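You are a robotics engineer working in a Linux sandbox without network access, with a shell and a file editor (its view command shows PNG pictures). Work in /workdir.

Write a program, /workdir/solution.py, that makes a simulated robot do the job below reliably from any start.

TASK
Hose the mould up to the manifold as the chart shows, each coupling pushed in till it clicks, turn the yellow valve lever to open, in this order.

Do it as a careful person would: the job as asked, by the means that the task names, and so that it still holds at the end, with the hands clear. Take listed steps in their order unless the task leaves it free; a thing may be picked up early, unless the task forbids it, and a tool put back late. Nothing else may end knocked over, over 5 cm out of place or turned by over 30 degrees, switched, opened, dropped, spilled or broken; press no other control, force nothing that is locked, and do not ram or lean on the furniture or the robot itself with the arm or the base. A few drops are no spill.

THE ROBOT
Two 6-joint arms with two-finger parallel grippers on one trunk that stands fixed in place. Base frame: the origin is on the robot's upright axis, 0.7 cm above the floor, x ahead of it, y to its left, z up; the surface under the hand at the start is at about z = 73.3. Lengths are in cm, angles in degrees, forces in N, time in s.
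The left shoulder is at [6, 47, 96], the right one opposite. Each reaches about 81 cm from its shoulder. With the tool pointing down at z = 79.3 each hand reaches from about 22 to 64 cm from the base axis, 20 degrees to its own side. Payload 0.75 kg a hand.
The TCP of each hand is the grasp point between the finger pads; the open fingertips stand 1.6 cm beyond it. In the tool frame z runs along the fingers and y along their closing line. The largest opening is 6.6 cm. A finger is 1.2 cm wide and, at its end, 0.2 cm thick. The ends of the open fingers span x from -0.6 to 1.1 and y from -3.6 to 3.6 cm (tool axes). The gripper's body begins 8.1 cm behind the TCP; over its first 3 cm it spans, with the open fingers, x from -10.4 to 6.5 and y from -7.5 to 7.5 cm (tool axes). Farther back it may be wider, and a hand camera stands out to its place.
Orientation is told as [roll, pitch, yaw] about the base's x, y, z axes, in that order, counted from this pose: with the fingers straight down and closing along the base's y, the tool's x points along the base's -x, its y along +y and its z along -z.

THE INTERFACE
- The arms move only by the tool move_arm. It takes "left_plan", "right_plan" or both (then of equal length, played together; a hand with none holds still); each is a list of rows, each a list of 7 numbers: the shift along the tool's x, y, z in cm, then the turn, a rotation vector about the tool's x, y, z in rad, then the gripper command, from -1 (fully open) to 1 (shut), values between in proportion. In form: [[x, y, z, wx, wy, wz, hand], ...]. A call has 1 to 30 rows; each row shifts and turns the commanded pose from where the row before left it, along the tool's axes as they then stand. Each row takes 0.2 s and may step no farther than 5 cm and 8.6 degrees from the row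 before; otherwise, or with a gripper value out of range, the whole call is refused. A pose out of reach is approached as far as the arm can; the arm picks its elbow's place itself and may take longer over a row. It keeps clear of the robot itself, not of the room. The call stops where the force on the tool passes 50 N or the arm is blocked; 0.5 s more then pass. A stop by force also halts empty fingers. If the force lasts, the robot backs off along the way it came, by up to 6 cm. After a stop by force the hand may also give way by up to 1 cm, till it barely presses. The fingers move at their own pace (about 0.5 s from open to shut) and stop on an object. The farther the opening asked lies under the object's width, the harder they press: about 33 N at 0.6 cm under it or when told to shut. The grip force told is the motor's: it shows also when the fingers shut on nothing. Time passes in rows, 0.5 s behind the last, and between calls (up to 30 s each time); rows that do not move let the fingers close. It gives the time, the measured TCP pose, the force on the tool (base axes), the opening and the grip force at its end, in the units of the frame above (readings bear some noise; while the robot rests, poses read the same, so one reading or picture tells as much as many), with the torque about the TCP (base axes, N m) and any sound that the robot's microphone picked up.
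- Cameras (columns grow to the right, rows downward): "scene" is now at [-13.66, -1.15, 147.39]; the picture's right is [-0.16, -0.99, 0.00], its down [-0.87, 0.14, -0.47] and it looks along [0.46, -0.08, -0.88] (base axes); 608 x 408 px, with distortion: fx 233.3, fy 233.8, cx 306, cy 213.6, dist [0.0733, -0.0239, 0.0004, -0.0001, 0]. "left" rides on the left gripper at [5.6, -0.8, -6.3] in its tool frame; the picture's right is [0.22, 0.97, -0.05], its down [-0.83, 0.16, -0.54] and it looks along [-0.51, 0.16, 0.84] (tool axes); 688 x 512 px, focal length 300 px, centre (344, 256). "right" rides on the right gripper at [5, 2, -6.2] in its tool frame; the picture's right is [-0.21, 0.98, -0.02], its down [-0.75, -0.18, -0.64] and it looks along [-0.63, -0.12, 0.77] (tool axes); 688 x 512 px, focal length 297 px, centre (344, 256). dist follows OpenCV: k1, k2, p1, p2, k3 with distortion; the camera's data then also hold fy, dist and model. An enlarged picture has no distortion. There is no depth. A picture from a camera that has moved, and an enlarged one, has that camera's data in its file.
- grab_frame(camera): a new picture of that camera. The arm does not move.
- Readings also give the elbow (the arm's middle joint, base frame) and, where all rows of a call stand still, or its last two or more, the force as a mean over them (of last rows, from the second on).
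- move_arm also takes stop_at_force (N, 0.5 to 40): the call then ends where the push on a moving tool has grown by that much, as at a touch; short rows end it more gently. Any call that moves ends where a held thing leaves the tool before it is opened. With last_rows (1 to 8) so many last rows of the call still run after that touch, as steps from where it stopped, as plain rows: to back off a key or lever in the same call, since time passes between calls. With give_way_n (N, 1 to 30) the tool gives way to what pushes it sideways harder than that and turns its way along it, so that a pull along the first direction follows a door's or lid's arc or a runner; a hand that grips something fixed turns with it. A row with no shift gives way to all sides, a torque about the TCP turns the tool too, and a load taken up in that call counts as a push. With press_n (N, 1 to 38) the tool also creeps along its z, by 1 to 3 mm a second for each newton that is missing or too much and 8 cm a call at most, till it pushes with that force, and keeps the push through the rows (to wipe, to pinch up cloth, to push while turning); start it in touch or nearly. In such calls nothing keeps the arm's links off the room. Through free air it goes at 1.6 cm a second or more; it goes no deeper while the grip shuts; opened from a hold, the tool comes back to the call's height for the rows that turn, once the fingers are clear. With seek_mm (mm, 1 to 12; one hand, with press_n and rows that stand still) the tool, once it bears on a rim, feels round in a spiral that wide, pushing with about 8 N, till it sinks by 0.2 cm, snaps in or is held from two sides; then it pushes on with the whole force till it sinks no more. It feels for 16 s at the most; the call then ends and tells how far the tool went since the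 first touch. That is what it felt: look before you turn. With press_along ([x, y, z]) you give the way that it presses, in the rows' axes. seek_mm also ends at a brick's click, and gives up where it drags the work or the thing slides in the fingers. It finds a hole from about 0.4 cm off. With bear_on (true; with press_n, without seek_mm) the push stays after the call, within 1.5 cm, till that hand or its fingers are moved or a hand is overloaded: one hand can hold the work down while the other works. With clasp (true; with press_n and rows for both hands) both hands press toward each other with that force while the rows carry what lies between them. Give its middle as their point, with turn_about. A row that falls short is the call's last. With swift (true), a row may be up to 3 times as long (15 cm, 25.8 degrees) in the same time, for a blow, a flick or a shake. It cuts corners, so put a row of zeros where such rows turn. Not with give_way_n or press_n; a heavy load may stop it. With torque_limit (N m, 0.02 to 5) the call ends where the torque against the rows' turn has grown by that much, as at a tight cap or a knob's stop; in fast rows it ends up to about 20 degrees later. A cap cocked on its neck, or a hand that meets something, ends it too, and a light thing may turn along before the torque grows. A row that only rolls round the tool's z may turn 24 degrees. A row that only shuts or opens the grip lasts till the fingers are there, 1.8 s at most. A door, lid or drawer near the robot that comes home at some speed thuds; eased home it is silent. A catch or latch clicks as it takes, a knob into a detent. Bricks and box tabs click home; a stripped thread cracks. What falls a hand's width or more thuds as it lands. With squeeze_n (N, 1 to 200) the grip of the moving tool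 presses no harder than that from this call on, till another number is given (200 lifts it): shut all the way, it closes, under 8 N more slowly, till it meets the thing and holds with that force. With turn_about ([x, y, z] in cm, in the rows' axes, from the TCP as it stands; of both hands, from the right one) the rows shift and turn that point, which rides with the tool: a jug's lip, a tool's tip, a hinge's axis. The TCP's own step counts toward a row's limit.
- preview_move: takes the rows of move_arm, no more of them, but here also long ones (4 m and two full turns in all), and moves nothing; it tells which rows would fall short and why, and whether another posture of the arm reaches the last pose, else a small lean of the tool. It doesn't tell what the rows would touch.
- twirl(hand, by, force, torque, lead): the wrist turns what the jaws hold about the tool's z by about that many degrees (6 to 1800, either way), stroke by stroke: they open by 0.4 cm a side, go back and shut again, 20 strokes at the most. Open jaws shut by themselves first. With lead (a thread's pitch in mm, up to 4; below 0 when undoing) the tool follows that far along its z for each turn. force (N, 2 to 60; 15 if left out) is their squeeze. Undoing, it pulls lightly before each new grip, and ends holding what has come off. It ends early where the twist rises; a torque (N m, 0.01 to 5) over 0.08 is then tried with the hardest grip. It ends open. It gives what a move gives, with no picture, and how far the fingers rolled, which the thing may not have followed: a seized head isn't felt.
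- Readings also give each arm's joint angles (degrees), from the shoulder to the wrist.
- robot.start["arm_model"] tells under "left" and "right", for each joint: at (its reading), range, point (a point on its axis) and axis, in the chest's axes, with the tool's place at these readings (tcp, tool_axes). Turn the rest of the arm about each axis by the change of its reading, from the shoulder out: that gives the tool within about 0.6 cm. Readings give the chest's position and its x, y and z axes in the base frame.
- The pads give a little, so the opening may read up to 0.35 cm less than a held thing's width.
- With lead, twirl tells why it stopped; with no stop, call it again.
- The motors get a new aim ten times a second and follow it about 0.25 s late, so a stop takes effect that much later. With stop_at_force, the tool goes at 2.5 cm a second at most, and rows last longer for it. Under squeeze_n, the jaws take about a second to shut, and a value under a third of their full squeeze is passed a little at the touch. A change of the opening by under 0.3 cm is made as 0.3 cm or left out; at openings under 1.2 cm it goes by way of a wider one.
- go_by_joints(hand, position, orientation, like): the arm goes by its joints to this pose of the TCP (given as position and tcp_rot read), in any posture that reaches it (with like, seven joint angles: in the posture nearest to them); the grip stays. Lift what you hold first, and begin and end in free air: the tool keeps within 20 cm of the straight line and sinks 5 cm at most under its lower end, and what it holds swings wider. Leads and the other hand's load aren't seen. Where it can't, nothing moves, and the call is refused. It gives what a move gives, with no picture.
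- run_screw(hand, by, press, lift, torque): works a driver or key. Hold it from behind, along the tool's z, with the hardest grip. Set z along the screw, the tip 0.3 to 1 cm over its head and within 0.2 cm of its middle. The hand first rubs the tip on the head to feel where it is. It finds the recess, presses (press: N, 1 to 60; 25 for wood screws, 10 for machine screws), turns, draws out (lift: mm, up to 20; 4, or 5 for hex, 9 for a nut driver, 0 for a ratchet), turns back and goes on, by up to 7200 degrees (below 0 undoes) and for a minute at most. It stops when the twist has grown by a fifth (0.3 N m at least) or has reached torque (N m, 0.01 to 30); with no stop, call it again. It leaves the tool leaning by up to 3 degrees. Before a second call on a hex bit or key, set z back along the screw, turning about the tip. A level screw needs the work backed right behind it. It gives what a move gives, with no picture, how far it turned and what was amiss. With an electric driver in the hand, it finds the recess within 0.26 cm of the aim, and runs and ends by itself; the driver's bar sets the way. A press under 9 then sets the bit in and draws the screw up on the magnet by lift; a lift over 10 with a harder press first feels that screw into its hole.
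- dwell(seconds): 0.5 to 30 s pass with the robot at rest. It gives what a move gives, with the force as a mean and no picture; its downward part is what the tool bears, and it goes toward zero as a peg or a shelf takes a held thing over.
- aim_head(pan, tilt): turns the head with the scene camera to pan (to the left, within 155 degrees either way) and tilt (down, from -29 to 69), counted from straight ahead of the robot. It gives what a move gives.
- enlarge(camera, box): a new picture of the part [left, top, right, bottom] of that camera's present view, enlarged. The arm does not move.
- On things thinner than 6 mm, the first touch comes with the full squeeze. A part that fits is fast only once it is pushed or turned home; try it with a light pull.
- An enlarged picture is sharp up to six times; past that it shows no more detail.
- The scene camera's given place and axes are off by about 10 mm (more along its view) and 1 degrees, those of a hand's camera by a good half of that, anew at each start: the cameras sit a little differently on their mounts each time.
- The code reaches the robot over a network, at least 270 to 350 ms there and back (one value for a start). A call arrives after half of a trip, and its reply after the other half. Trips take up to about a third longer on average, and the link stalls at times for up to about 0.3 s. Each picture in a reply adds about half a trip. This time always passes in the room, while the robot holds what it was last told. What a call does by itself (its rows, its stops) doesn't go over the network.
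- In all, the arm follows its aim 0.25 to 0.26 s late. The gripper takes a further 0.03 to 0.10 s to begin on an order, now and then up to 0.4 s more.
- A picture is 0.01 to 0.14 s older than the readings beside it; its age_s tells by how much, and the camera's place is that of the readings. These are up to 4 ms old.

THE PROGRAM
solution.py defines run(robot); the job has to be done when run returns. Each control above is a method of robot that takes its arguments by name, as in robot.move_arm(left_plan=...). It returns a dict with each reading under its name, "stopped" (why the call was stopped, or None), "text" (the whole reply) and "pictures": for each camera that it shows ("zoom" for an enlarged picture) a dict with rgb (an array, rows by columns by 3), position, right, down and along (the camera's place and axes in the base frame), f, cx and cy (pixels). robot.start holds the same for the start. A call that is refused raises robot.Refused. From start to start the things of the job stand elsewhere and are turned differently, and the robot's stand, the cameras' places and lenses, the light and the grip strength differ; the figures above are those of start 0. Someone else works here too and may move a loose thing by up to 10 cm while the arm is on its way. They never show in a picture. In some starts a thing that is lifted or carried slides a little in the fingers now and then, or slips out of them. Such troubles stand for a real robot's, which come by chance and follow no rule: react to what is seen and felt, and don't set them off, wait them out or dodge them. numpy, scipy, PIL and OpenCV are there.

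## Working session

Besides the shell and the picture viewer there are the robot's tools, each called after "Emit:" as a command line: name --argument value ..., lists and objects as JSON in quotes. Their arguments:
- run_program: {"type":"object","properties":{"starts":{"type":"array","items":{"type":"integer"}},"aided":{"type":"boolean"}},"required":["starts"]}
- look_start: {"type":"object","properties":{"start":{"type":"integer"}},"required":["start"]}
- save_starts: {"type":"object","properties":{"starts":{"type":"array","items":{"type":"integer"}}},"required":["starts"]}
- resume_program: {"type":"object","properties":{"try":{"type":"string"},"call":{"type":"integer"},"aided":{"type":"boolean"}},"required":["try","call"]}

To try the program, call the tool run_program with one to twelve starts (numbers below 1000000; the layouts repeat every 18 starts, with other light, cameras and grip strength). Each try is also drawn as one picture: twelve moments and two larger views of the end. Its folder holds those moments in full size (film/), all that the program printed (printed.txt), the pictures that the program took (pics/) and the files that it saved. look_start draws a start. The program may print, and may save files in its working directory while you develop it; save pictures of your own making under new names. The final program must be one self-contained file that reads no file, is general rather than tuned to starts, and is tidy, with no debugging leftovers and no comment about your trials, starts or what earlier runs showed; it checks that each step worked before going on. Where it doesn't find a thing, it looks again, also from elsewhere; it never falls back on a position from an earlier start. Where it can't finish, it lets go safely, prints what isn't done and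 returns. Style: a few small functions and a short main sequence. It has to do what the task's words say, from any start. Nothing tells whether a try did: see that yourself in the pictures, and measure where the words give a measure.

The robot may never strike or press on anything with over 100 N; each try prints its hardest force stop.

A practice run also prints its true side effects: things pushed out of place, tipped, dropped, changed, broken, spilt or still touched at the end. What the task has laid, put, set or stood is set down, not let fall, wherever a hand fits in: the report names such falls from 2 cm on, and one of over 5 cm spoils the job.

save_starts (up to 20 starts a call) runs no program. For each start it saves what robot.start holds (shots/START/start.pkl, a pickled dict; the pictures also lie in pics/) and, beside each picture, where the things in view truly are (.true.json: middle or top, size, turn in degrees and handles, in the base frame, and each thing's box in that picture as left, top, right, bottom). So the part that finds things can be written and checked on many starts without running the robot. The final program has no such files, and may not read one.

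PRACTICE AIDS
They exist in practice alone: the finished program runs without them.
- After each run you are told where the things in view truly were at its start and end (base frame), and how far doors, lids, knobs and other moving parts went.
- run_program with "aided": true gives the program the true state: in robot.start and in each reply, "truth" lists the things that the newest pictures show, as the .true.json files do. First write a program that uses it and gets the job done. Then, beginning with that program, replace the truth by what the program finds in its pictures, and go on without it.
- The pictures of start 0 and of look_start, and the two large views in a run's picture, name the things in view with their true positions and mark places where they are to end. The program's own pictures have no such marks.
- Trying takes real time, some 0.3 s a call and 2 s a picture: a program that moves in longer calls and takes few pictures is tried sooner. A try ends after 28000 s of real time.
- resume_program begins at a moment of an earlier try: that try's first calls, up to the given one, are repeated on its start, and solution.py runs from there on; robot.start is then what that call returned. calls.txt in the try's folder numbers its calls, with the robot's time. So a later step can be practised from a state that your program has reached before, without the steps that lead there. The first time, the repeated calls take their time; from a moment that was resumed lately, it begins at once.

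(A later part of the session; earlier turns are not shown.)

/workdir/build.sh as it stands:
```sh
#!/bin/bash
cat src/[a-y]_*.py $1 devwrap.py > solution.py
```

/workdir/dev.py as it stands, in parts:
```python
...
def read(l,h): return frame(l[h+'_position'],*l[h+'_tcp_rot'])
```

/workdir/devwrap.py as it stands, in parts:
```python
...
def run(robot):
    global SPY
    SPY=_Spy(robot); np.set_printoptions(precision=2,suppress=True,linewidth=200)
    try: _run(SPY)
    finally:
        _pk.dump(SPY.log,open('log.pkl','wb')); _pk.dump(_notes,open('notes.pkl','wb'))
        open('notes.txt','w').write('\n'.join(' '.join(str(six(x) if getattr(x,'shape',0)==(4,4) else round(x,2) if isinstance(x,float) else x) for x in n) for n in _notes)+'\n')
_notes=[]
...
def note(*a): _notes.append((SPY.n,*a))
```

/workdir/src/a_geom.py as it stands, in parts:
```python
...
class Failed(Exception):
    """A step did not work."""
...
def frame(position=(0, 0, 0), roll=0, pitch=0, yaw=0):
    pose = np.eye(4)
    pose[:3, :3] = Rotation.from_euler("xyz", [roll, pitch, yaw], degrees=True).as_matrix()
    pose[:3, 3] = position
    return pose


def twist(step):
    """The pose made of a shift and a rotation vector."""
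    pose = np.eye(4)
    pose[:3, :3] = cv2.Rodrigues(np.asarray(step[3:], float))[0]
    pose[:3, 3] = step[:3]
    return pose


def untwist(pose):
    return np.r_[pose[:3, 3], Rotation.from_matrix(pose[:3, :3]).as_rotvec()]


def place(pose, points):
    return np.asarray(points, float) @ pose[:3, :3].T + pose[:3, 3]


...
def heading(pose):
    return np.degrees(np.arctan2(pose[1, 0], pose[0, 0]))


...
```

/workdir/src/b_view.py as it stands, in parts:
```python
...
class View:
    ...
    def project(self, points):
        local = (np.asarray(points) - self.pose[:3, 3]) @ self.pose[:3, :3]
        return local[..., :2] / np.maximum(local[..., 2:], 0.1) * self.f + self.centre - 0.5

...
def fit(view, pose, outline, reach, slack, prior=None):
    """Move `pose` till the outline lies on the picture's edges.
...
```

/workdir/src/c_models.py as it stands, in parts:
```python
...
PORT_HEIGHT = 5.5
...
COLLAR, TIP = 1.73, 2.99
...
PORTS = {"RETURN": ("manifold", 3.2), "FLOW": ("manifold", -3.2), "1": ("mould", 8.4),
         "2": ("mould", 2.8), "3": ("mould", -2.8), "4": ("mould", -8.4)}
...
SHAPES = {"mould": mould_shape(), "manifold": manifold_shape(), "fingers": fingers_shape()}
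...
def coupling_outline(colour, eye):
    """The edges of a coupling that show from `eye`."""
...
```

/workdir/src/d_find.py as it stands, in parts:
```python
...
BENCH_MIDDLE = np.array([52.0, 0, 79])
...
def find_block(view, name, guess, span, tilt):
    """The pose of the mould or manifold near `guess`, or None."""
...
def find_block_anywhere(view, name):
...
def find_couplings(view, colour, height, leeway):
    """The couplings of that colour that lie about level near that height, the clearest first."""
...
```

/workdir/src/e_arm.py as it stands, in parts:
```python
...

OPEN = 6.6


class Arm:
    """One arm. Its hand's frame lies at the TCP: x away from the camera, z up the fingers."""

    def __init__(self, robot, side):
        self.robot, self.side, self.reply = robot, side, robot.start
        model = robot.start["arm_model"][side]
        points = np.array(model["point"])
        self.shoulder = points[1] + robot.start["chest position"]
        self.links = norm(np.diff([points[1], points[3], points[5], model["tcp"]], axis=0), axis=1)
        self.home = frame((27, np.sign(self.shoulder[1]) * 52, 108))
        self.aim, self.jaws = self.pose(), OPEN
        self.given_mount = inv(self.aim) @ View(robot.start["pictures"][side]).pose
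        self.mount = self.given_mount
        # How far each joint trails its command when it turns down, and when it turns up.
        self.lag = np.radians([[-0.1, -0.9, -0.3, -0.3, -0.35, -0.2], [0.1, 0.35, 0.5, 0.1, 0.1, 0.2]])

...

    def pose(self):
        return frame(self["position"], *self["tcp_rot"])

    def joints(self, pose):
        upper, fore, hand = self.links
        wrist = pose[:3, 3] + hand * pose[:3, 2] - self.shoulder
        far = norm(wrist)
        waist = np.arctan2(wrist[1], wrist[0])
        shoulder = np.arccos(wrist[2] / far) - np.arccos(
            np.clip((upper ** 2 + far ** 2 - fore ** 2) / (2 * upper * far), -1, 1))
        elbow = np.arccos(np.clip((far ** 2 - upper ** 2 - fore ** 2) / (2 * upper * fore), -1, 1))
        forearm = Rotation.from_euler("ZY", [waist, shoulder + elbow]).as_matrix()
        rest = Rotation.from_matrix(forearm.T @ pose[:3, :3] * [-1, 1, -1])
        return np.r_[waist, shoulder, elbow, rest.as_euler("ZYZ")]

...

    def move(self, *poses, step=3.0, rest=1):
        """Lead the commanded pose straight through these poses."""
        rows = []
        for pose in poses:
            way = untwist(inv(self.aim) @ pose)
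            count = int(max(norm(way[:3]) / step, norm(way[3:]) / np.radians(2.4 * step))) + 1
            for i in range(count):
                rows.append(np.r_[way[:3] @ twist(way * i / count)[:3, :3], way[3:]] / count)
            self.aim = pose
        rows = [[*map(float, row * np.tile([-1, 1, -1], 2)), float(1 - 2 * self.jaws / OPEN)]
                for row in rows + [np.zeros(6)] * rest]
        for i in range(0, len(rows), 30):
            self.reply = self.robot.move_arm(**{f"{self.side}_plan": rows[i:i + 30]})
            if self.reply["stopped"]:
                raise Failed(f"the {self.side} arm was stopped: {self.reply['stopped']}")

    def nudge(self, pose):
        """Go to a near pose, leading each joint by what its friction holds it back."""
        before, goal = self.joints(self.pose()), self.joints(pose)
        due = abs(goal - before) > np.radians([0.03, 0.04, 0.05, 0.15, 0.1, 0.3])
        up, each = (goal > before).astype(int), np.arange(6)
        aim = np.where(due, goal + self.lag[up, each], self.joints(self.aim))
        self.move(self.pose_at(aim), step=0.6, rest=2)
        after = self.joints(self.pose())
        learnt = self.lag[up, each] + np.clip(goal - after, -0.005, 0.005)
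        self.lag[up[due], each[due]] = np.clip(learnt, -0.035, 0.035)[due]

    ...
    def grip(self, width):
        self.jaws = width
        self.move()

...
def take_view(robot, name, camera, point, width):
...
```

```bash
cd /workdir; python - <<'E'
s=open('src/e_arm.py').read()
s=s.replace('''        self.aim, self.jaws = self.pose(), OPEN
''','''        self.offsets = np.zeros(6)  # true joint angles less the motors' angles
        self.aim, self.jaws = self.pose(), OPEN
''')
s=s.replace('''    def pose(self):
        return frame(self["position"], *self["tcp_rot"])
''','''    def angles(self):
        return self.joints(frame(self["position"], *self["tcp_rot"])) + self.offsets

    def pose(self):
        return self.pose_at(self.angles())
''')
s=s.replace('''        for pose in poses:
            way''','''        for pose in poses:
            pose = self.pose_at(self.joints(pose) - self.offsets)
            way''')
s=s.replace("before, goal = self.joints(self.pose()), self.joints(pose)","before, goal = self.angles(), self.joints(pose)")
s=s.replace("self.joints(self.aim))","self.joints(self.aim) + self.offsets)")
s=s.replace('''        after = self.joints(self.pose())
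        learnt = self.lag[up, each] + np.clip(goal - after,''','''        learnt = self.lag[up, each] + np.clip(goal - self.angles(),''')
a=s.index("        forearm = Rotation"); b=s.index("    def move(")
s=s[:a]+'''        rest = (about_z(waist) @ about_y(shoulder + elbow)).T @ pose[:3, :3] * [-1, 1, -1]
        return np.array([waist, shoulder, elbow, np.arctan2(rest[1, 2], rest[0, 2]),
                         np.arccos(rest[2, 2]), np.arctan2(rest[2, 1], -rest[2, 0])])

    def pose_at(self, joints):
        upper = about_z(joints[0]) @ about_y(joints[1])
        fore = upper @ about_y(joints[2])
        hand = fore @ about_z(joints[3]) @ about_y(joints[4]) @ about_z(joints[5])
        pose = np.eye(4)
        pose[:3, :3] = hand * [-1, 1, -1]
        pose[:3, 3] = self.shoulder + self.links @ [upper[:, 2], fore[:, 2], hand[:, 2]]
        return pose

    def spare(self, pose):
        """Degrees left before a joint leaves its useful range; below 0 out of reach."""
        return np.min((np.degrees(self.joints(pose)) - JOINT_RANGES) * [[1], [-1]])

'''+s[b:]
s=s.replace('''OPEN = 6.6
''','''OPEN = 6.6
JOINT_RANGES = np.array([[-120, -40, 18, -80, 20, -168], [120, 130, 140, 80, 120, 168]])


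def about_y(angle):
    c, s = np.cos(angle), np.sin(angle)
    return np.array([[c, 0, s], [0, 1, 0], [-s, 0, c]])


def about_z(angle):
    c, s = np.cos(angle), np.sin(angle)
    return np.array([[c, -s, 0], [s, c, 0], [0, 0, 1]])
''').replace("[120, 130, 140,","[120, 78.5, 140,")
open('src/e_arm.py','w').write(s)
E
cat > src/f_bench.py <<'E'
# ---------------------------------------------------------------- the bench

class Bench:
    """What is known of the work, in one frame that both arms and the head camera share."""

    def __init__(self, robot):
        self.robot = robot
        self.arms = [Arm(robot, "left"), Arm(robot, "right")]
        self.blocks, self.chart = {}, None
        self.head, self.head_fix = None, np.eye(4)

    def aim_head(self, pan, tilt):
        self.robot.aim_head(pan=pan, tilt=tilt)
        self.head = take_view(self.robot, "scene", None, None, None).pose

    def look(self, point, width):
        camera = self.head @ self.head_fix
        view = take_view(self.robot, "scene", camera, np.asarray(point, float), width)
        view.pose = camera
        return view

    def port(self, name):
        block, y = PORTS[name]
        return self.blocks[block] @ frame((0, y, 0))

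    def top(self):
        return self.blocks["manifold"][2, 3] - PORT_HEIGHT


def first_found(what, attempts):
    for found in attempts:
        if found is not None:
            return found
    raise Failed(f"{what} was not found")


def overviews(bench):
    for pan, tilt, y, width in ((-4, 52, 5, 125), (15, 45, 25, 90), (-10, 48, -10, 90), (0, 50, 0, 150)):
        bench.aim_head(pan, tilt)
        yield bench.look(BENCH_MIDDLE + (3, y, 0), width)


def finger_views(arm):
    for yaw in (0, 25, -25, 50, -50):
        arm.move(frame((32, arm.home[1, 3] * 0.55, 100), yaw=yaw), rest=2)
        view = arm.look()
        view.pose = arm.given_mount
        yield view


def viewpoints(arm, block, count):
    """Widely different poses, well above the work, from which the hand sees a block's ports."""
    poses = []
    for yaw, tilt, roll, far in product((0, -20, 20, -40, 40), (32, 22, 0), (0, -20, 20), (27, 34)):
        down = np.radians(tilt + 42 if tilt else 40)
        sight = arm.mount[:3, 3] * (1, -2 if tilt == 0 else 0, 1) + far * np.array([np.cos(down), 0, -np.sin(down)])
        pose = frame(block[:3, 3], roll, -tilt, heading(block) + yaw) @ frame(-sight)
        if arm.spare(pose) > 3 and pose[2, 3] > block[2, 3] + 10 and 28 < pose[0, 3] < 56:
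            poses.append(pose)
    chosen = poses[:1]
    while 0 < len(chosen) < min(count, len(poses)):
        chosen.append(max(poses, key=lambda p: min(norm(p[:3, :3] - q[:3, :3]) for q in chosen)))
    return sorted(chosen, key=heading)


def solve_offsets(bench, sightings):
    """Fit the arms' joint offsets and the blocks' level poses to what the hands have seen."""
    seen = dict(bench.blocks)

    def misfit(x):
        for arm, offsets in zip(bench.arms, x[:12].reshape(2, 6)):
            arm.offsets = np.radians(offsets)
        for (name, pose), step in zip(seen.items(), x[12:].reshape(2, 4)):
            bench.blocks[name] = frame(pose[:3, 3] + step[:3], yaw=heading(pose) + step[3])
        errors = [untwist(inv(bench.blocks[name]) @ arm.pose_at(angles + arm.offsets) @ relative)
                  for arm, angles, name, relative in sightings]
        misfit.e = np.array(errors)  #DEV
        return np.r_[np.ravel(errors / np.repeat([0.12, 0.01], 3)),
                     x / np.r_[[0.7, 0.7, 0.7, 3, 3, 3] * 2, [5] * 8]]

    misfit(least_squares(misfit, np.zeros(20), loss="soft_l1", f_scale=2).x)
    note('calib', len(sightings), np.sqrt((misfit.e**2).mean(0))*[1,1,1,57,57,57], *[np.degrees(a.offsets) for a in bench.arms], *bench.blocks.values())  #DEV
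    return seen


def align_head(bench, view, seen):
    """Correct the head camera's pose so that it sees the blocks where the hands do."""
    def pixels(blocks):
        return np.ravel(np.concatenate([view.project(place(blocks[name], SHAPES[name].outline.points[::9]))
                                        for name in seen]))

    def misfit(step):
        view.pose = bench.head @ twist(step)
        return np.r_[(pixels(bench.blocks) - wanted) / 0.5, step / np.repeat([1.5, 0.015], 3)]

    view.pose = bench.head
    wanted = pixels(seen)
    bench.head_fix = twist(least_squares(misfit, np.zeros(6)).x)
    note('head', bench.head_fix)  #DEV


def survey(bench):
    """Read the chart, find the blocks, and calibrate cameras and arms on them."""
    for arm in bench.arms:
        arm.mount = first_found("a finger", map(find_camera_mount, finger_views(arm)))
        arm.move(arm.home)
    bench.chart = first_found("the chart", map(read_chart, overviews(bench)))
    for view in overviews(bench):
        bench.blocks = {name: find_block_anywhere(view, name) for name in ("manifold", "mould")}
        if all(pose is not None for pose in bench.blocks.values()):
            break
    else:
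        raise Failed("the mould or the manifold was not found")
    sightings = []
    for arm in bench.arms:
        for name, block in bench.blocks.items():
            for pose in viewpoints(arm, block, 4):
                arm.move(pose, rest=3)
                found = find_block(arm.look(block[:3, 3], 36), name, block, 5, 8)
                note('sight', arm.side, name, arm.pose(), found)  #DEV
                if found is not None:
                    sightings.append((arm, arm.angles(), name, inv(arm.pose()) @ found))
        arm.move(frame((0, 0, 8)) @ arm.pose(), arm.home)
        if sum(sighting[0] is arm for sighting in sightings) < 2:
            raise Failed(f"the {arm.side} hand does not see the ports")
    align_head(bench, view, solve_offsets(bench, sightings))


E
cat > e5.py <<'E'
GP=np.array([-.4,0,-.8])
def hand_for(C,tilt,roll=0): return C@frame(roll=roll)@frame(pitch=-tilt)@frame(-GP)
def tr(name,p):
    c=[t for t in SPY.truth or [] if t['name']==name]
    t=min(c,key=lambda t:norm(t['centre']-p)) if c else None
    return t and (t['centre'],t['yaw']+90,t['tilt'])
def st(a): return a['wrist_force'],a['opening'],{k:v for k,v in a.reply.items() if not k.startswith(('left','right','chest','head')) and k not in('text','time','truth','pictures','stopped')}
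def run(robot):
    b=Bench(robot); survey(b); a=b.arms[1]
    for y in (0,90):
        a.move(frame((30,-5,100),0,0,y) if y==0 else frame((30,-5,100),0,40,0)@frame(yaw=90),rest=3); b.look(place(a.pose(),(0,0,9)),45); note('shape',a.pose(),b.head@b.head_fix)
    a.move(a.home)
    col='blue'; out=lambda e:coupling_outline(col,e)
    C=max(find_couplings(b.look((41,-26,75),62),col,b.top()+.9,1),key=lambda T:T[1,3]); note('scene',C,tr('blue coupling',C[:3,3]))
    C=frame(C[:3,3],yaw=heading(C)); a.jaws=3.8
    a.move(frame((0,0,15))@hand_for(C,15))
    for up in (5,2):
        a.move(frame((0,0,up))@hand_for(C,15),rest=2)
        C,h=fit(a.look(),C,out,.7,(2,2,2,.1,6,8)); note('hover',C,h.mean()); C=frame(C[:3,3],yaw=heading(C))
    for i in range(3): a.nudge(hand_for(C,15)); note('down',inv(hand_for(C,15))@a.pose(),*st(a))
    a.grip(0); note('shut',inv(hand_for(C,15))@a.pose(),*st(a))
    a.move(frame((0,0,5))@hand_for(C,15))
    G=inv(hand_for(np.eye(4),15)); P=b.port('1')
    a.move(P@frame((-12,0,0))@inv(G))
    def measure(G,B,reach):
        v=a.look(place(a.pose()@G,(1.5,0,0)),12); H=a.pose()
        C,h=fit(v,H@G,out,reach,(1,1,1,.1,8,5)); G=inv(H)@C
        B,k=fit(v,B,SHAPES['mould'].outline,reach,(.5,.5,.5,.3,.3,.3)); P=B@frame((0,8.4,0))
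        note('meas G',G,h.mean(),'B',B,k.sum(),'tip',inv(P)@C@frame((TIP,0,0)),tr('blue coupling',C[:3,3])); return G,B,P
    B=b.blocks['mould']
    a.move(P@frame((-TIP-2.5,.7*a.mount[1,3],0))@inv(G),rest=2); G,B,P=measure(G,B,.5)
    for d,y in((1.8,.7),(1.2,0),(.6,0),(.2,0)):
        T=P@frame((-TIP-d,y*a.mount[1,3],0))@inv(G)
        for i in range(3):
            a.nudge(T); note('nudge',inv(T)@a.pose(),*st(a))
        G,B,P=measure(G,B,.2)
    for d in np.arange(0,4,.25):
        a.move(frame(.25*P[:3,0])@a.pose_at(a.joints(a.aim)+a.offsets),rest=2)
        note('push',inv(P)@a.pose()@G@frame((TIP,0,0)),np.degrees(a.joints(a.aim)+a.offsets-a.angles()),*st(a))
        if st(a)[2] or norm(a['wrist_force'])>42: break
        if d%1==.5: measure(G,B,.2)
    print(a.reply['text'][-300:])
    measure(G,B,.3)
    a.grip(3.4); measure(G,B,.3); a.move(frame((0,0,12))@a.pose(),a.home)
    b.look((45,-15,75),62); b.look(P[:3,3],30)
E
./build.sh e5.py
```

```text
(no output)
```

Emit:
run_program --starts '[3]' --aided true

```text
start 3: the program ran to its end; ended at 180 s after 103 calls; force stops 0; side effects: none; picture: runs/007_start3/film.png
truly, at the start (base frame, cm): black hose middle [28.6, 33.7, 73.7]; black coupling middle [36.6, 26.3, 74.1], turned -155.0 degrees; black coupling middle [31.8, 23.6, 74.1], turned -138.0 degrees; red hose middle [25.4, -1.6, 73.7]; red coupling middle [33.8, 7.4, 74.1], turned -100.0 degrees; red coupling middle [38.5, -4.8, 74.1], turned -51.0 degrees; blue hose middle [26.9, -23.5, 73.7]; blue coupling middle [35.9, -23.3, 74.1], turned -130.0 degrees; blue coupling middle [38.2, -28.6, 74.1], turned -91.0 degrees; yellow valve lever middle [51.6, 15.5, 83.2], turned to 0.0 degrees (shut 0.0, open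 90.0); steel mould middle [57.0, -9.2, 78.5], turned -79.0 degrees
truly, at the end (base frame, cm): black hose middle [28.6, 33.7, 73.7]; black coupling middle [36.6, 26.3, 74.1], turned -155.0 degrees; black coupling middle [31.8, 23.6, 74.1], turned -138.0 degrees; red hose middle [25.4, -1.6, 73.7]; red coupling middle [33.8, 7.4, 74.1], turned -100.0 degrees; red coupling middle [38.5, -4.7, 74.1], turned -51.0 degrees; blue hose middle [33.0, -12.2, 74.0]; blue coupling middle [44.7, -0.7, 74.1], turned -72.0 degrees; blue coupling middle [38.5, -28.1, 74.1], turned -139.0 degrees; yellow valve lever middle [51.6, 15.5, 83.2], turned to 0.0 degrees (shut 0.0, open 90.0)
truly, parts that move: yellow valve lever turns from 0 (shut) to 90 (open) degrees: 0 at the start, 0 to 0 on the way, 0 at the end
joint angles: [52.7, 54.3, 0.0, 52.3, -7.6, 62.1, 44.7]
right_elbow: [22.89, -24.9, 108.61]
right joints allow a turn about the tool's z of: [130.0, -210.0]
chest position: [-0.05, -0.02, 96.0]
chest axes: [[1.0, 0.0, 0.0005], [0.0, 1.0, 0.0002], [-0.0005, -0.0002, 1.0]]
head pan, tilt: [-3.9, 51.9]
```

```bash
cd /workdir; sed -i "s/str(six(x) if getattr(x,'shape',0)==(4,4) else round(x,2) if isinstance(x,float) else x) for x in n)/' '.join(str(six(x) if getattr(x,'shape',0)==(4,4) else round(x,2) if isinstance(x,float) else x).split()) for x in n)/" devwrap.py; tr -s ' ' < runs/007_start3/notes.txt | cut -c1-260 | grep -v 'sight.*\] \['; ls runs/007_start3/pics/*.png | tail -22 | xargs -n1 basename | tr '\n' ' '
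```

```text
46 calib 16 [0.06 0.06 0.03 0.18 0.13 0.22] [ 1.38 -0.16 -0.18 -3.19 2.14 2.48] [ 0.81 0.05 -0.28 -1.76 1.32 -0.85] [47.86 14.54 79.08 0. 0. -6.15] [ 49.08 -10.72 79.15 0. 0. 11.61]
46 head [-0.41 2.09 1.06 -0.77 -0.21 0.17]
48 shape [ 29.73 -5.22 100.12 -0. -0.01 0.2 ] [ -13.24 -0.11 146.64 -142.71 0.27 -93.9 ]
50 shape [ 29.92 -4.92 100.19 39.84 0.08 89.52] [ -13.24 -0.11 146.64 -142.71 0.27 -93.9 ]
52 scene [ 35.34 -23.13 73.86 -0.06 2.31 -39.09] ([35.9, -23.3, 74.1], -40.0, 90)
55 hover [ 35.12 -22.95 74.27 -0.02 1.98 -40.03] 0.87
57 hover [ 35.1 -22.94 74.33 -0. 1.83 -40.1 ] 0.84
58 down [-0.28 0.11 0.14 0.37 0.57 0.07] [0.2, 2.7, 5.2] 3.81 {}
59 down [-0.14 -0.05 0.02 -0.28 0.27 -0.12] [-6.3, -5.8, 2.7] 3.81 {}
60 down [ 0.04 -0.02 0.11 0.11 0.06 -0.13] [6.4, 8.7, -7.1] 3.81 {}
61 shut [ 0.06 -0.05 0.12 0.02 0.05 -0.51] [4.7, 4.2, -0.5] 1.65 {}
65 meas G [-0.42 -0.01 -0.9 0.06 16. 0.23] 0.68 B [ 49.08 -10.69 79.17 -0.07 0.06 11.66] 122 tip [-2.66 0.36 -0.11 0.32 1.32 0.07] ([42.7, -3.2, 78.8], 11.0, 90)
66 nudge [-0.04 -0.35 -0.23 -0.6 0.22 -0.31] [-8.0, -9.8, 2.4] 1.65 {}
67 nudge [-0.2 0.09 -0.04 -0.14 0.51 -0.13] [-2.7, -2.7, -4.3] 1.65 {}
68 nudge [-0.13 0. -0.04 -0.21 0.33 0.36] [3.3, 5.1, -4.1] 1.65 {}
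69 meas G [-0.42 -0.01 -0.91 0.04 15.73 0.15] 0.58 B [ 49.04 -10.67 79.21 -0.08 0.1 11.63] 111 tip [-1.88 0.38 -0.13 -0.29 0.03 0.24] ([43.4, -3.0, 78.8], 12.0, 91)
70 nudge [-0.2 -0.17 -0.08 -0.11 0.36 0.31] [-9.7, -13.4, 1.9] 1.65 {}
71 nudge [-0.04 -0.09 -0.24 -0.35 0.14 -0.18] [-10.9, -15.1, 2.3] 1.65 {}
72 nudge [-0.19 -0.01 -0.3 -0.3 0.33 -0.38] [11.2, 15.4, -5.3] 1.65 {}
73 meas G [-0.42 -0.01 -0.92 0.03 15.17 0.13] 0.58 B [ 49.07 -10.69 79.19 -0.07 0.17 11.59] 105 tip [-1.33 -0.02 -0.32 -0.19 -0.3 -0.42] ([44.1, -3.3, 78.6], 11.0, 90)
74 nudge [-0.2 0.14 0.04 -0.08 0.12 0.08] [-11.5, -14.2, 1.8] 1.65 {}
75 nudge [ 0.17 0.02 0.06 0.19 -0.17 -0.01] [-10.8, -13.6, 1.9] 1.65 {}
76 nudge [-0.13 0.01 -0.2 0.2 -0.07 0.01] [4.0, 4.6, 2.2] 1.65 {}
77 meas G [-0.42 -0.01 -0.9 0.03 15.4 0.11] 0.64 B [ 49.04 -10.68 79.18 -0.1 0.17 11.59] 103 tip [-0.66 0. -0.21 0.22 0.17 0.05] ([44.7, -3.1, 78.7], 11.0, 90)
78 nudge [-0.21 -0.1 -0.04 -0.23 0.18 0.16] [-11.2, -13.8, 1.9] 1.65 {}
79 nudge [-0.06 -0.16 -0.24 -0.42 0.07 -0.13] [-11.5, -13.0, 2.5] 1.65 {}
80 nudge [-0. 0.03 -0.06 -0.01 0.19 0.25] [5.7, 7.6, -5.2] 1.65 {}
81 meas G [-0.42 -0.01 -0.91 0.04 15.07 0.16] 0.64 B [ 49.05 -10.69 79.21 -0.1 0.16 11.55] 99 tip [-0.2 0.05 -0.09 -0.09 -0.14 0.33] ([45.2, -3.0, 78.8], 12.0, 90)
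82 push [-0.09 0.15 0.03 0.1 -0.34 0.38] [-0.14 -1.08 -0.49 -0.47 -0.08 0.07] [-2.8, -2.7, -5.7] 1.65 {}
83 push [ 0.11 0.35 0.47 0.38 -0.45 0.34] [-0.29 -0.71 -0.35 -0.62 -0.35 -0.02] [-8.9, -10.1, -3.5] 1.65 {}
84 push [ 0.07 0.76 0.91 0.67 -0.56 0.6 ] [-0.73 -0.16 -0.54 -0.75 -0.46 -0.13] [-11.3, -11.5, 0.6] 1.65 {}
85 meas G [-0.43 -0.01 -0.88 -0. 15.89 0. ] 0.54 B [ 49.04 -10.72 79.16 -0.09 0.16 11.6 ] 116 tip [0.07 0.78 0.94 0.66 0.25 0.41] ([45.3, -2.3, 79.8], 12.0, 91)
86 push [ 0.1 0.94 1.04 0.67 -0.37 0.58] [-0.97 -0.04 -0.46 -0.88 -0.85 -0.3 ] [-17.4, -18.4, 2.0] 1.65 {}
87 push [ 0.1 1.12 1.05 0.67 -0.27 0.67] [-1.24 0.12 -0.72 -0.9 -0.85 -0.48] [-19.9, -20.6, 1.1] 1.65 {}
88 push [ 0.09 1.3 0.99 0.68 -0.07 0.66] [-1.51 0.16 -0.87 -0.98 -0.94 -0.74] [-21.2, -21.3, 1.9] 1.65 {}
89 push [0.1 1.53 0.95 0.68 0.14 0.94] [-1.77 0.17 -0.91 -1.14 -1.05 -0.64] [-22.6, -21.8, 2.5] 1.65 {}
90 meas G [-0.43 -0.01 -0.9 -0.01 15.65 -0.03] 0.6 B [ 49.07 -10.71 79.18 -0.1 0.12 11.57] 111 tip [0.07 1.55 0.96 0.68 0.74 0.74] ([45.2, -1.5, 79.8], 12.0, 90)
91 push [0.09 1.77 0.87 0.68 0.33 1.03] [-2.06 0.13 -0.93 -1.24 -1.17 -0.82] [-24.0, -23.8, 3.1] 1.65 {}
92 push [0.1 1.94 0.79 0.59 0.54 1.09] [-2.32 0.11 -0.99 -1.26 -1.34 -1. ] [-27.0, -23.3, 4.3] 1.65 {}
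93 push [0.11 2.15 0.73 0.6 0.74 1.27] [-2.57 0.13 -1.09 -1.39 -1.41 -1.02] [-27.0, -24.7, 3.6] 1.65 {}
94 push [0.09 2.35 0.63 0.5 0.94 1.43] [-2.85 0.11 -1.2 -1.43 -1.53 -1.13] [-28.4, -25.2, 3.4] 1.65 {}
95 meas G [-0.43 -0.01 -0.9 -0.06 15.74 -0.22] 0.59 B [ 49.07 -10.73 79.19 -0.15 0.17 11.55] 60 tip [0.07 2.37 0.64 0.55 1.59 1.07] ([45.0, -0.7, 79.6], 13.0, 89)
96 push [0.09 2.62 0.53 0.51 1.24 1.61] [-3.13 -0.05 -1.01 -1.63 -1.79 -1.14] [-29.8, -27.0, 3.2] 1.65 {}
97 push [0.09 2.82 0.47 0.41 1.44 1.67] [-3.41 -0.1 -0.97 -1.65 -2.03 -1.34] [-31.8, -29.1, 3.4] 1.65 {}
98 meas G [-0.43 -0.01 -0.89 -0.03 15.62 -0.12] 0.57 B [ 49.06 -10.72 79.18 -0.13 0.11 11.56] 40 tip [0.07 2.83 0.49 0.44 2.03 1.39] ([44.9, -0.3, 79.4], 13.0, 89)
100 meas G [-0.42 -0.01 -0.91 0.04 15.07 0.16] 0.0 B [ 49.06 -10.72 79.18 -0.15 0.18 11.51] 147 tip [ 2.2 1.38 1.03 1.08 -0.36 0.71] ([44.7, -0.7, 74.1], 18.0, 90)
046_zoom.png 049_zoom.png 051_zoom.png 054_zoom.png 056_zoom.png 061_zoom.png 063_zoom.png 066_zoom.png 070_right.png 072_right.png 082_zoom.png 087_zoom.png 091_zoom.png 096_zoom.png 101_zoom.png 105_zoom.png 111_zoom.png 117_zoom.png 120_zoom.png 122_zoom.png 125_zoom.png 126_zoom.png 
```

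```bash
cd /workdir && ls && cat src/a_geom.py src/b_view.py src/c_models.py
```

```text
ba0.py
ba1.py
ba2.py
ba3.py
ba3b.py
ba3c.py
ba4.py
base.py
build.sh
cal.py
dev.py
devwrap.py
e1.py
e2.py
e3.py
e4.py
e5.py
idk.py
kin.py
mont.py
pics
runs
shots
solution.py
src
start0
t1.py
tab.py
tmp
"""Hose the mould up to the manifold as the chart shows, then open the valve.

Lengths are in cm, poses are 4x4 matrices. A block's frame lies in the middle of its
row of ports, with x into the ports and z up. A coupling's frame lies in the middle
of its sleeve, with x toward its tip.
"""
from collections import namedtuple
from itertools import combinations, permutations, product

import cv2
import numpy as np
from numpy.linalg import inv, norm
from scipy import ndimage
from scipy.optimize import least_squares
from scipy.spatial.transform import Rotation


class Failed(Exception):
    """A step did not work."""


# ---------------------------------------------------------------- geometry

def frame(position=(0, 0, 0), roll=0, pitch=0, yaw=0):
    pose = np.eye(4)
    pose[:3, :3] = Rotation.from_euler("xyz", [roll, pitch, yaw], degrees=True).as_matrix()
    pose[:3, 3] = position
    return pose


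def twist(step):
    """The pose made of a shift and a rotation vector."""
    pose = np.eye(4)
    pose[:3, :3] = cv2.Rodrigues(np.asarray(step[3:], float))[0]
    pose[:3, 3] = step[:3]
    return pose


def untwist(pose):
    return np.r_[pose[:3, 3], Rotation.from_matrix(pose[:3, :3]).as_rotvec()]


def place(pose, points):
    return np.asarray(points, float) @ pose[:3, :3].T + pose[:3, 3]


def unit(vectors):
    return vectors / (norm(vectors, axis=-1, keepdims=True) + 1e-9)


def heading(pose):
    return np.degrees(np.arctan2(pose[1, 0], pose[0, 0]))


def wrap(degrees):
    return (degrees + 180) % 360 - 180


def pointing(position, axis):
    """The frame at `position` with x along `axis` and y level."""
    x, y, z = unit(np.asarray(axis, float))
    return frame(position, 0, -np.degrees(np.arcsin(z)), np.degrees(np.arctan2(y, x)))


# ---------------------------------------------------------------- pictures

CHANNELS = {"brass": (0.3, 0.7, -1), "red": (1, -1, 0), "blue": (-1, 0, 1),
            "white": (0.3, 0.5, 0.2), "black": (-0.3, -0.5, -0.2)}

# Points on a thing's edges, the directions along and out of them, and the colour inside.
Outline = namedtuple("Outline", "points along outward colours")


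class View:
    """A white-balanced picture with the pose of its camera."""

    def __init__(self, picture):
        rgb = np.asarray(picture["rgb"], np.float32)
        sample = rgb[::4, ::4].reshape(-1, 3)
        sample = sample[(sample.min(1) > 55) & (sample.max(1) < 245)]
        sample = sample[np.ptp(sample, axis=1) < 0.3 * sample.max(1)]
        if len(sample) > 100:
            rgb = rgb / np.median(sample / sample.mean(1, keepdims=True), axis=0)
        self.rgb = rgb
        self.size = np.array(rgb.shape[1::-1])
        self.f, self.centre = picture["f"], np.array([picture["cx"], picture["cy"]])
        self.pose = np.eye(4)
        self.pose[:3] = np.transpose([picture[k] for k in ("right", "down", "along", "position")])

    def project(self, points):
        local = (np.asarray(points) - self.pose[:3, 3]) @ self.pose[:3, :3]
        return local[..., :2] / np.maximum(local[..., 2:], 0.1) * self.f + self.centre - 0.5

    def rays(self, pixels):
        flat = (np.asarray(pixels) + 0.5 - self.centre) / self.f
        return unit(np.concatenate([flat, np.ones_like(flat[..., :1])], -1) @ self.pose[:3, :3].T)

    def on_level(self, pixels, z):
        rays = self.rays(pixels)
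        return self.pose[:3, 3] + rays * (z - self.pose[2, 3]) / np.minimum(rays[..., 2:], -1e-3)

    def scale(self, point):
        """Pixels to the cm at that point."""
        return self.f / max((point - self.pose[:3, 3]) @ self.pose[:3, 2], 1)

    def shows(self, pixels, margin=2):
        return np.all((pixels > margin) & (pixels < self.size - 1 - margin), axis=-1)

    def sample(self, pixels, image=None):
        image = self.rgb if image is None else image
        if image.ndim == 3:
            return np.stack([self.sample(pixels, image[..., i]) for i in range(3)], -1)
        return ndimage.map_coordinates(image, [pixels[..., 1], pixels[..., 0]], order=1,
                                       mode="nearest")


def join(outlines):
    return Outline(*(np.concatenate(field) for field in zip(*outlines)))


def circle(middle, radius, colour, outward=1, axes=(1, 2), count=28):
    turn = np.linspace(0, 2 * np.pi, count, endpoint=False)
    plane = np.eye(3)[list(axes)]
    spokes = np.c_[np.cos(turn), np.sin(turn)] @ plane
    along = np.c_[-np.sin(turn), np.cos(turn)] @ plane
    return Outline(middle + radius * spokes, along, outward * spokes, np.full(count, colour))


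def line(start, end, outward, colour, count=8):
    along = np.subtract(end, start)
    return Outline(start + np.linspace(0.1, 0.9, count)[:, None] * along,
                   np.tile(unit(along), (count, 1)), np.tile(outward, (count, 1)),
                   np.full(count, colour))


def rectangle(middle, size, colour, axes=(1, 2)):
    a, b = np.eye(3)[list(axes)] * np.reshape(size, (2, 1)) / 2
    return join(line(middle + side - half, middle + side + half, unit(side), colour)
                for side, half in ((a, b), (-a, b), (b, a), (-b, a)))


def has_colour(rgb, colour):
    red, green, blue = np.moveaxis(rgb, -1, 0)
    top = rgb.max(-1) + 12
    if colour == "brass":
        return (green - blue > 0.2 * top) & (red > green) & (green - blue > 0.8 * (red - green))
    if colour == "red":
        return (red - green > 0.3 * top) & (green - blue < 0.45 * (red - green))
    if colour == "blue":
        return (blue - red > 0.3 * top) & (blue - green > 0.14 * top)
    return np.ptp(rgb, axis=-1) < 0.25 * top


def find_edges(view, pose, outline, reach):
    """Search across the outline; give the points found, their normals and pixels."""
    pixels = view.project(place(pose, outline.points))
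    along, outward = (view.project(place(pose, outline.points + 0.02 * way)) - pixels
                      for way in (outline.along, outline.outward))
    normals = unit(along[:, ::-1] * [1, -1])
    normals *= np.sign(np.sum(normals * outward, axis=1, keepdims=True))
    steps = np.arange(-np.ceil(reach) - 3, np.ceil(reach) + 3.1, 0.5)
    rgb = view.sample(pixels[:, None] + steps[:, None] * normals[:, None])
    level = np.einsum("nsc,nc->ns", rgb, np.array([CHANNELS[c] for c in outline.colours]))
    fall = -ndimage.gaussian_filter1d(level, 2, axis=1, order=1, mode="nearest") * 2
    inside = np.roll(rgb, 4, axis=1)
    fits = (fall >= np.roll(fall, 1, 1)) & (fall > np.roll(fall, -1, 1)) & (abs(steps) <= reach)
    fits &= fall > 1.5 + 0.035 * inside.max(-1)
    for colour in set(outline.colours):
        fits[outline.colours == colour] &= has_colour(inside[outline.colours == colour], colour)
    best = np.argmax(fits * fall * (1 - 0.5 * (steps / reach) ** 2), axis=1)
    rows = np.flatnonzero(fits.any(1) & view.shows(pixels, 4))
    before, peak, after = (fall[rows, best[rows] + k] for k in (-1, 0, 1))
    offset = steps[best[rows]] + 0.25 * (before - after) / (before - 2 * peak + after)
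    return rows, normals[rows], pixels[rows] + offset[:, None] * normals[rows]


def fit(view, pose, outline, reach, slack, prior=None):
    """Move `pose` till the outline lies on the picture's edges.

    `outline` may be a function of the camera's place in the thing's frame; `reach` is how
    far the search begins, and `slack` how far (cm, degrees) each freedom may be off
    `prior`. Gives the pose and, for each outline point, whether an edge lies on it.
    """
    prior = pose if prior is None else prior
    stiffness = 4 / np.r_[slack[:3], np.radians(slack[3:])] ** 2
    step = untwist(inv(prior) @ pose)
    first = max(2.0, reach * view.scale(pose[:3, 3]))
    for span in [*np.geomspace(first, 2, 6), 2]:
        edges = outline(place(inv(pose), view.pose[:3, 3])) if callable(outline) else outline
        rows, normals, pixels = find_edges(view, pose, edges, span)

        def misses(step):
            shown = view.project(place(prior @ twist(step), edges.points[rows]))
            return np.sum((shown - pixels) * normals, axis=1)

        slope = np.transpose([misses(step + d) - misses(step) for d in 1e-4 * np.eye(6)]) * 1e4
        for _ in range(6):
            miss = misses(step)
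            weighted = slope.T / ((0.3 * span) ** 2 + miss ** 2)
            step = step - np.linalg.solve(weighted @ slope + np.diag(stiffness),
                                          weighted @ miss + stiffness * step)
        pose = prior @ twist(step)
    hits = np.zeros(len(edges.points), bool)
    hits[rows] = abs(misses(step)) < 1.2
    return pose, hits


# ---------------------------------------------------------------- shapes of the things

PORT_HEIGHT = 5.5
SLEEVE_RADIUS = 0.9
COLLAR, TIP = 1.73, 2.99
# Cylinders (from, to, radius, colour): tip, collar, sleeve, ferrule and hose.
COUPLING = [(COLLAR, TIP, 0.41, "brass"), (1.24, COLLAR, 0.805, "brass"),
            (-1.24, 1.24, SLEEVE_RADIUS, None), (-2.2, -1.24, 0.6, "white"),
            (-4.2, -2.2, 0.45, "white")]
# Left to right, as on the chart: the block of each port and its y there.
PORTS = {"RETURN": ("manifold", 3.2), "FLOW": ("manifold", -3.2), "1": ("mould", 8.4),
         "2": ("mould", 2.8), "3": ("mould", -2.8), "4": ("mould", -8.4)}

# Spots are (point, look, weight) and serve the coarse search; the outline serves the fit.
Shape = namedtuple("Shape", "spots outline")


def ring(y):
    return join([circle((0, y, 0), 1.048, "brass"), circle((0, y, 0), 0.753, "brass", -1),
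                 circle((0, y, 0), 0.478, "black")])


def mould_shape():
    spots, edges = [((8.5, 0, 5.1), "light", -0.5)], []
    for y in (PORTS[name][1] for name in "1234"):
        spots += [((1.44, y, 2.04), "light", 1), ((0, y, -2.8), "light", 1), ((0, y, 0), "ring", 1)]
        edges += [ring(y), rectangle((0, y, -2.8), (2.02, 1.83), "white"),
                  rectangle((1.44, y, 2.04), (1.84, 2.02), "white", (0, 1))]
    spots += [((1.44, y, 2.04), "light", -1) for y in (-5.6, 0, 5.6)]
    for radius, weight in ((1.9, 0.4), (4.2, -0.4)):
        disc = circle((8.5, 0, 5.1), radius, "white", axes=(0, 1), count=6)
        spots += [(point, "light", weight) for point in disc.points]
    return Shape(spots, join(edges))


def manifold_shape():
    spots, edges = [((2.7, y, 4.6), "brass", 1.5) for y in (0.7, 2, 3.3)], []
    spots += [((2.7, -3.2, 3), "ring", 1), ((1, 3.8, 2.1), "light", 1)]
    for y, colour in ((3.2, "red"), (-3.2, "blue")):
        spots += [((0, y + side, -2.8), colour, 1) for side in (-1.7, 0, 1.7)]
        spots += [((0, y, 0), "ring", 1)]
        edges += [ring(y), rectangle((0, y, -2.81), (5.4, 1.61), colour)]
    return Shape(spots, join(edges))


def fingers_shape():
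    """The ends of the wide open fingers, in the hand's frame."""
    edges = []
    for side in (-1, 1):
        front, back = (0.05, 3.29 * side, -1.37), (-0.93, 3.29 * side, -1.37)
        edges += [line(front, (1.1, 3.575 * side, 1.63), (1, 0, 0), "black", 15),
                  line(back, front, (0, 0, -1), "black", 9),
                  line((-0.93, 3.49 * side, -1.37), (-1.34, 4.35 * side, 0.63), (-1, 0, 0),
                       "black", 15)]
    edges = join(edges)
    spots = [(point - 0.25 * sign * out, "dark", sign) for sign in (-1, 1)
             for point, out in zip(edges.points[::3], edges.outward[::3])]
    return Shape(spots, edges)


SHAPES = {"mould": mould_shape(), "manifold": manifold_shape(), "fingers": fingers_shape()}


def entry(eye, points, part):
    """How far on the way from `eye` to each point a part is met (1 at the point)."""
    start, end, radius, _ = part
    way = points - eye
    a = np.sum(way[:, 1:] ** 2, axis=1) + 1e-9
    b = way[:, 1:] @ eye[1:]
    root = b * b - a * (eye[1:] @ eye[1:] - radius ** 2)
    ends = np.sort((np.array([start, end]) - eye[0]) / (way[:, :1] + 1e-9))
    first = np.maximum((-b - np.sqrt(abs(root))) / a, ends[:, 0])
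    last = np.minimum((-b + np.sqrt(abs(root))) / a, ends[:, 1])
    return np.where((root > 0) & (first < last), first, np.inf)


def coupling_outline(colour, eye):
    """The edges of a coupling that show from `eye`."""
    parts = [(*part[:3], part[3] or colour) for part in COUPLING]
    seen = []
    for part in parts[:-2]:
        start, end, radius, shade = part
        edges = []
        for side in (-1, 1):
            turn = np.arctan2(eye[2], eye[1]) + side * np.arccos(min(radius / norm(eye[1:]), 1))
            out = np.array([0, np.cos(turn), np.sin(turn)])
            edges.append(line(radius * out + (start, 0, 0), radius * out + (end, 0, 0), out, shade,
                              3 + int(4 * (end - start))))
            x = end if side > 0 else start
            rim = circle((x, 0, 0), radius, shade, count=24)
            near = rim.outward @ eye > radius
            rim.outward[near] = (side, 0, 0)
            edges.append([field[near != (side * (eye[0] - x) > 0)] for field in rim])
        edges = join(edges)
        clear = np.ones(len(edges.points), bool)
        for other in parts:
            if other is not part:
                met = entry(eye, edges.points + 0.03 * edges.outward, other)
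                clear &= np.isinf(met) if other[3] == shade else met > 0.99
        seen.append([field[clear] for field in edges])
    return join(seen)
```

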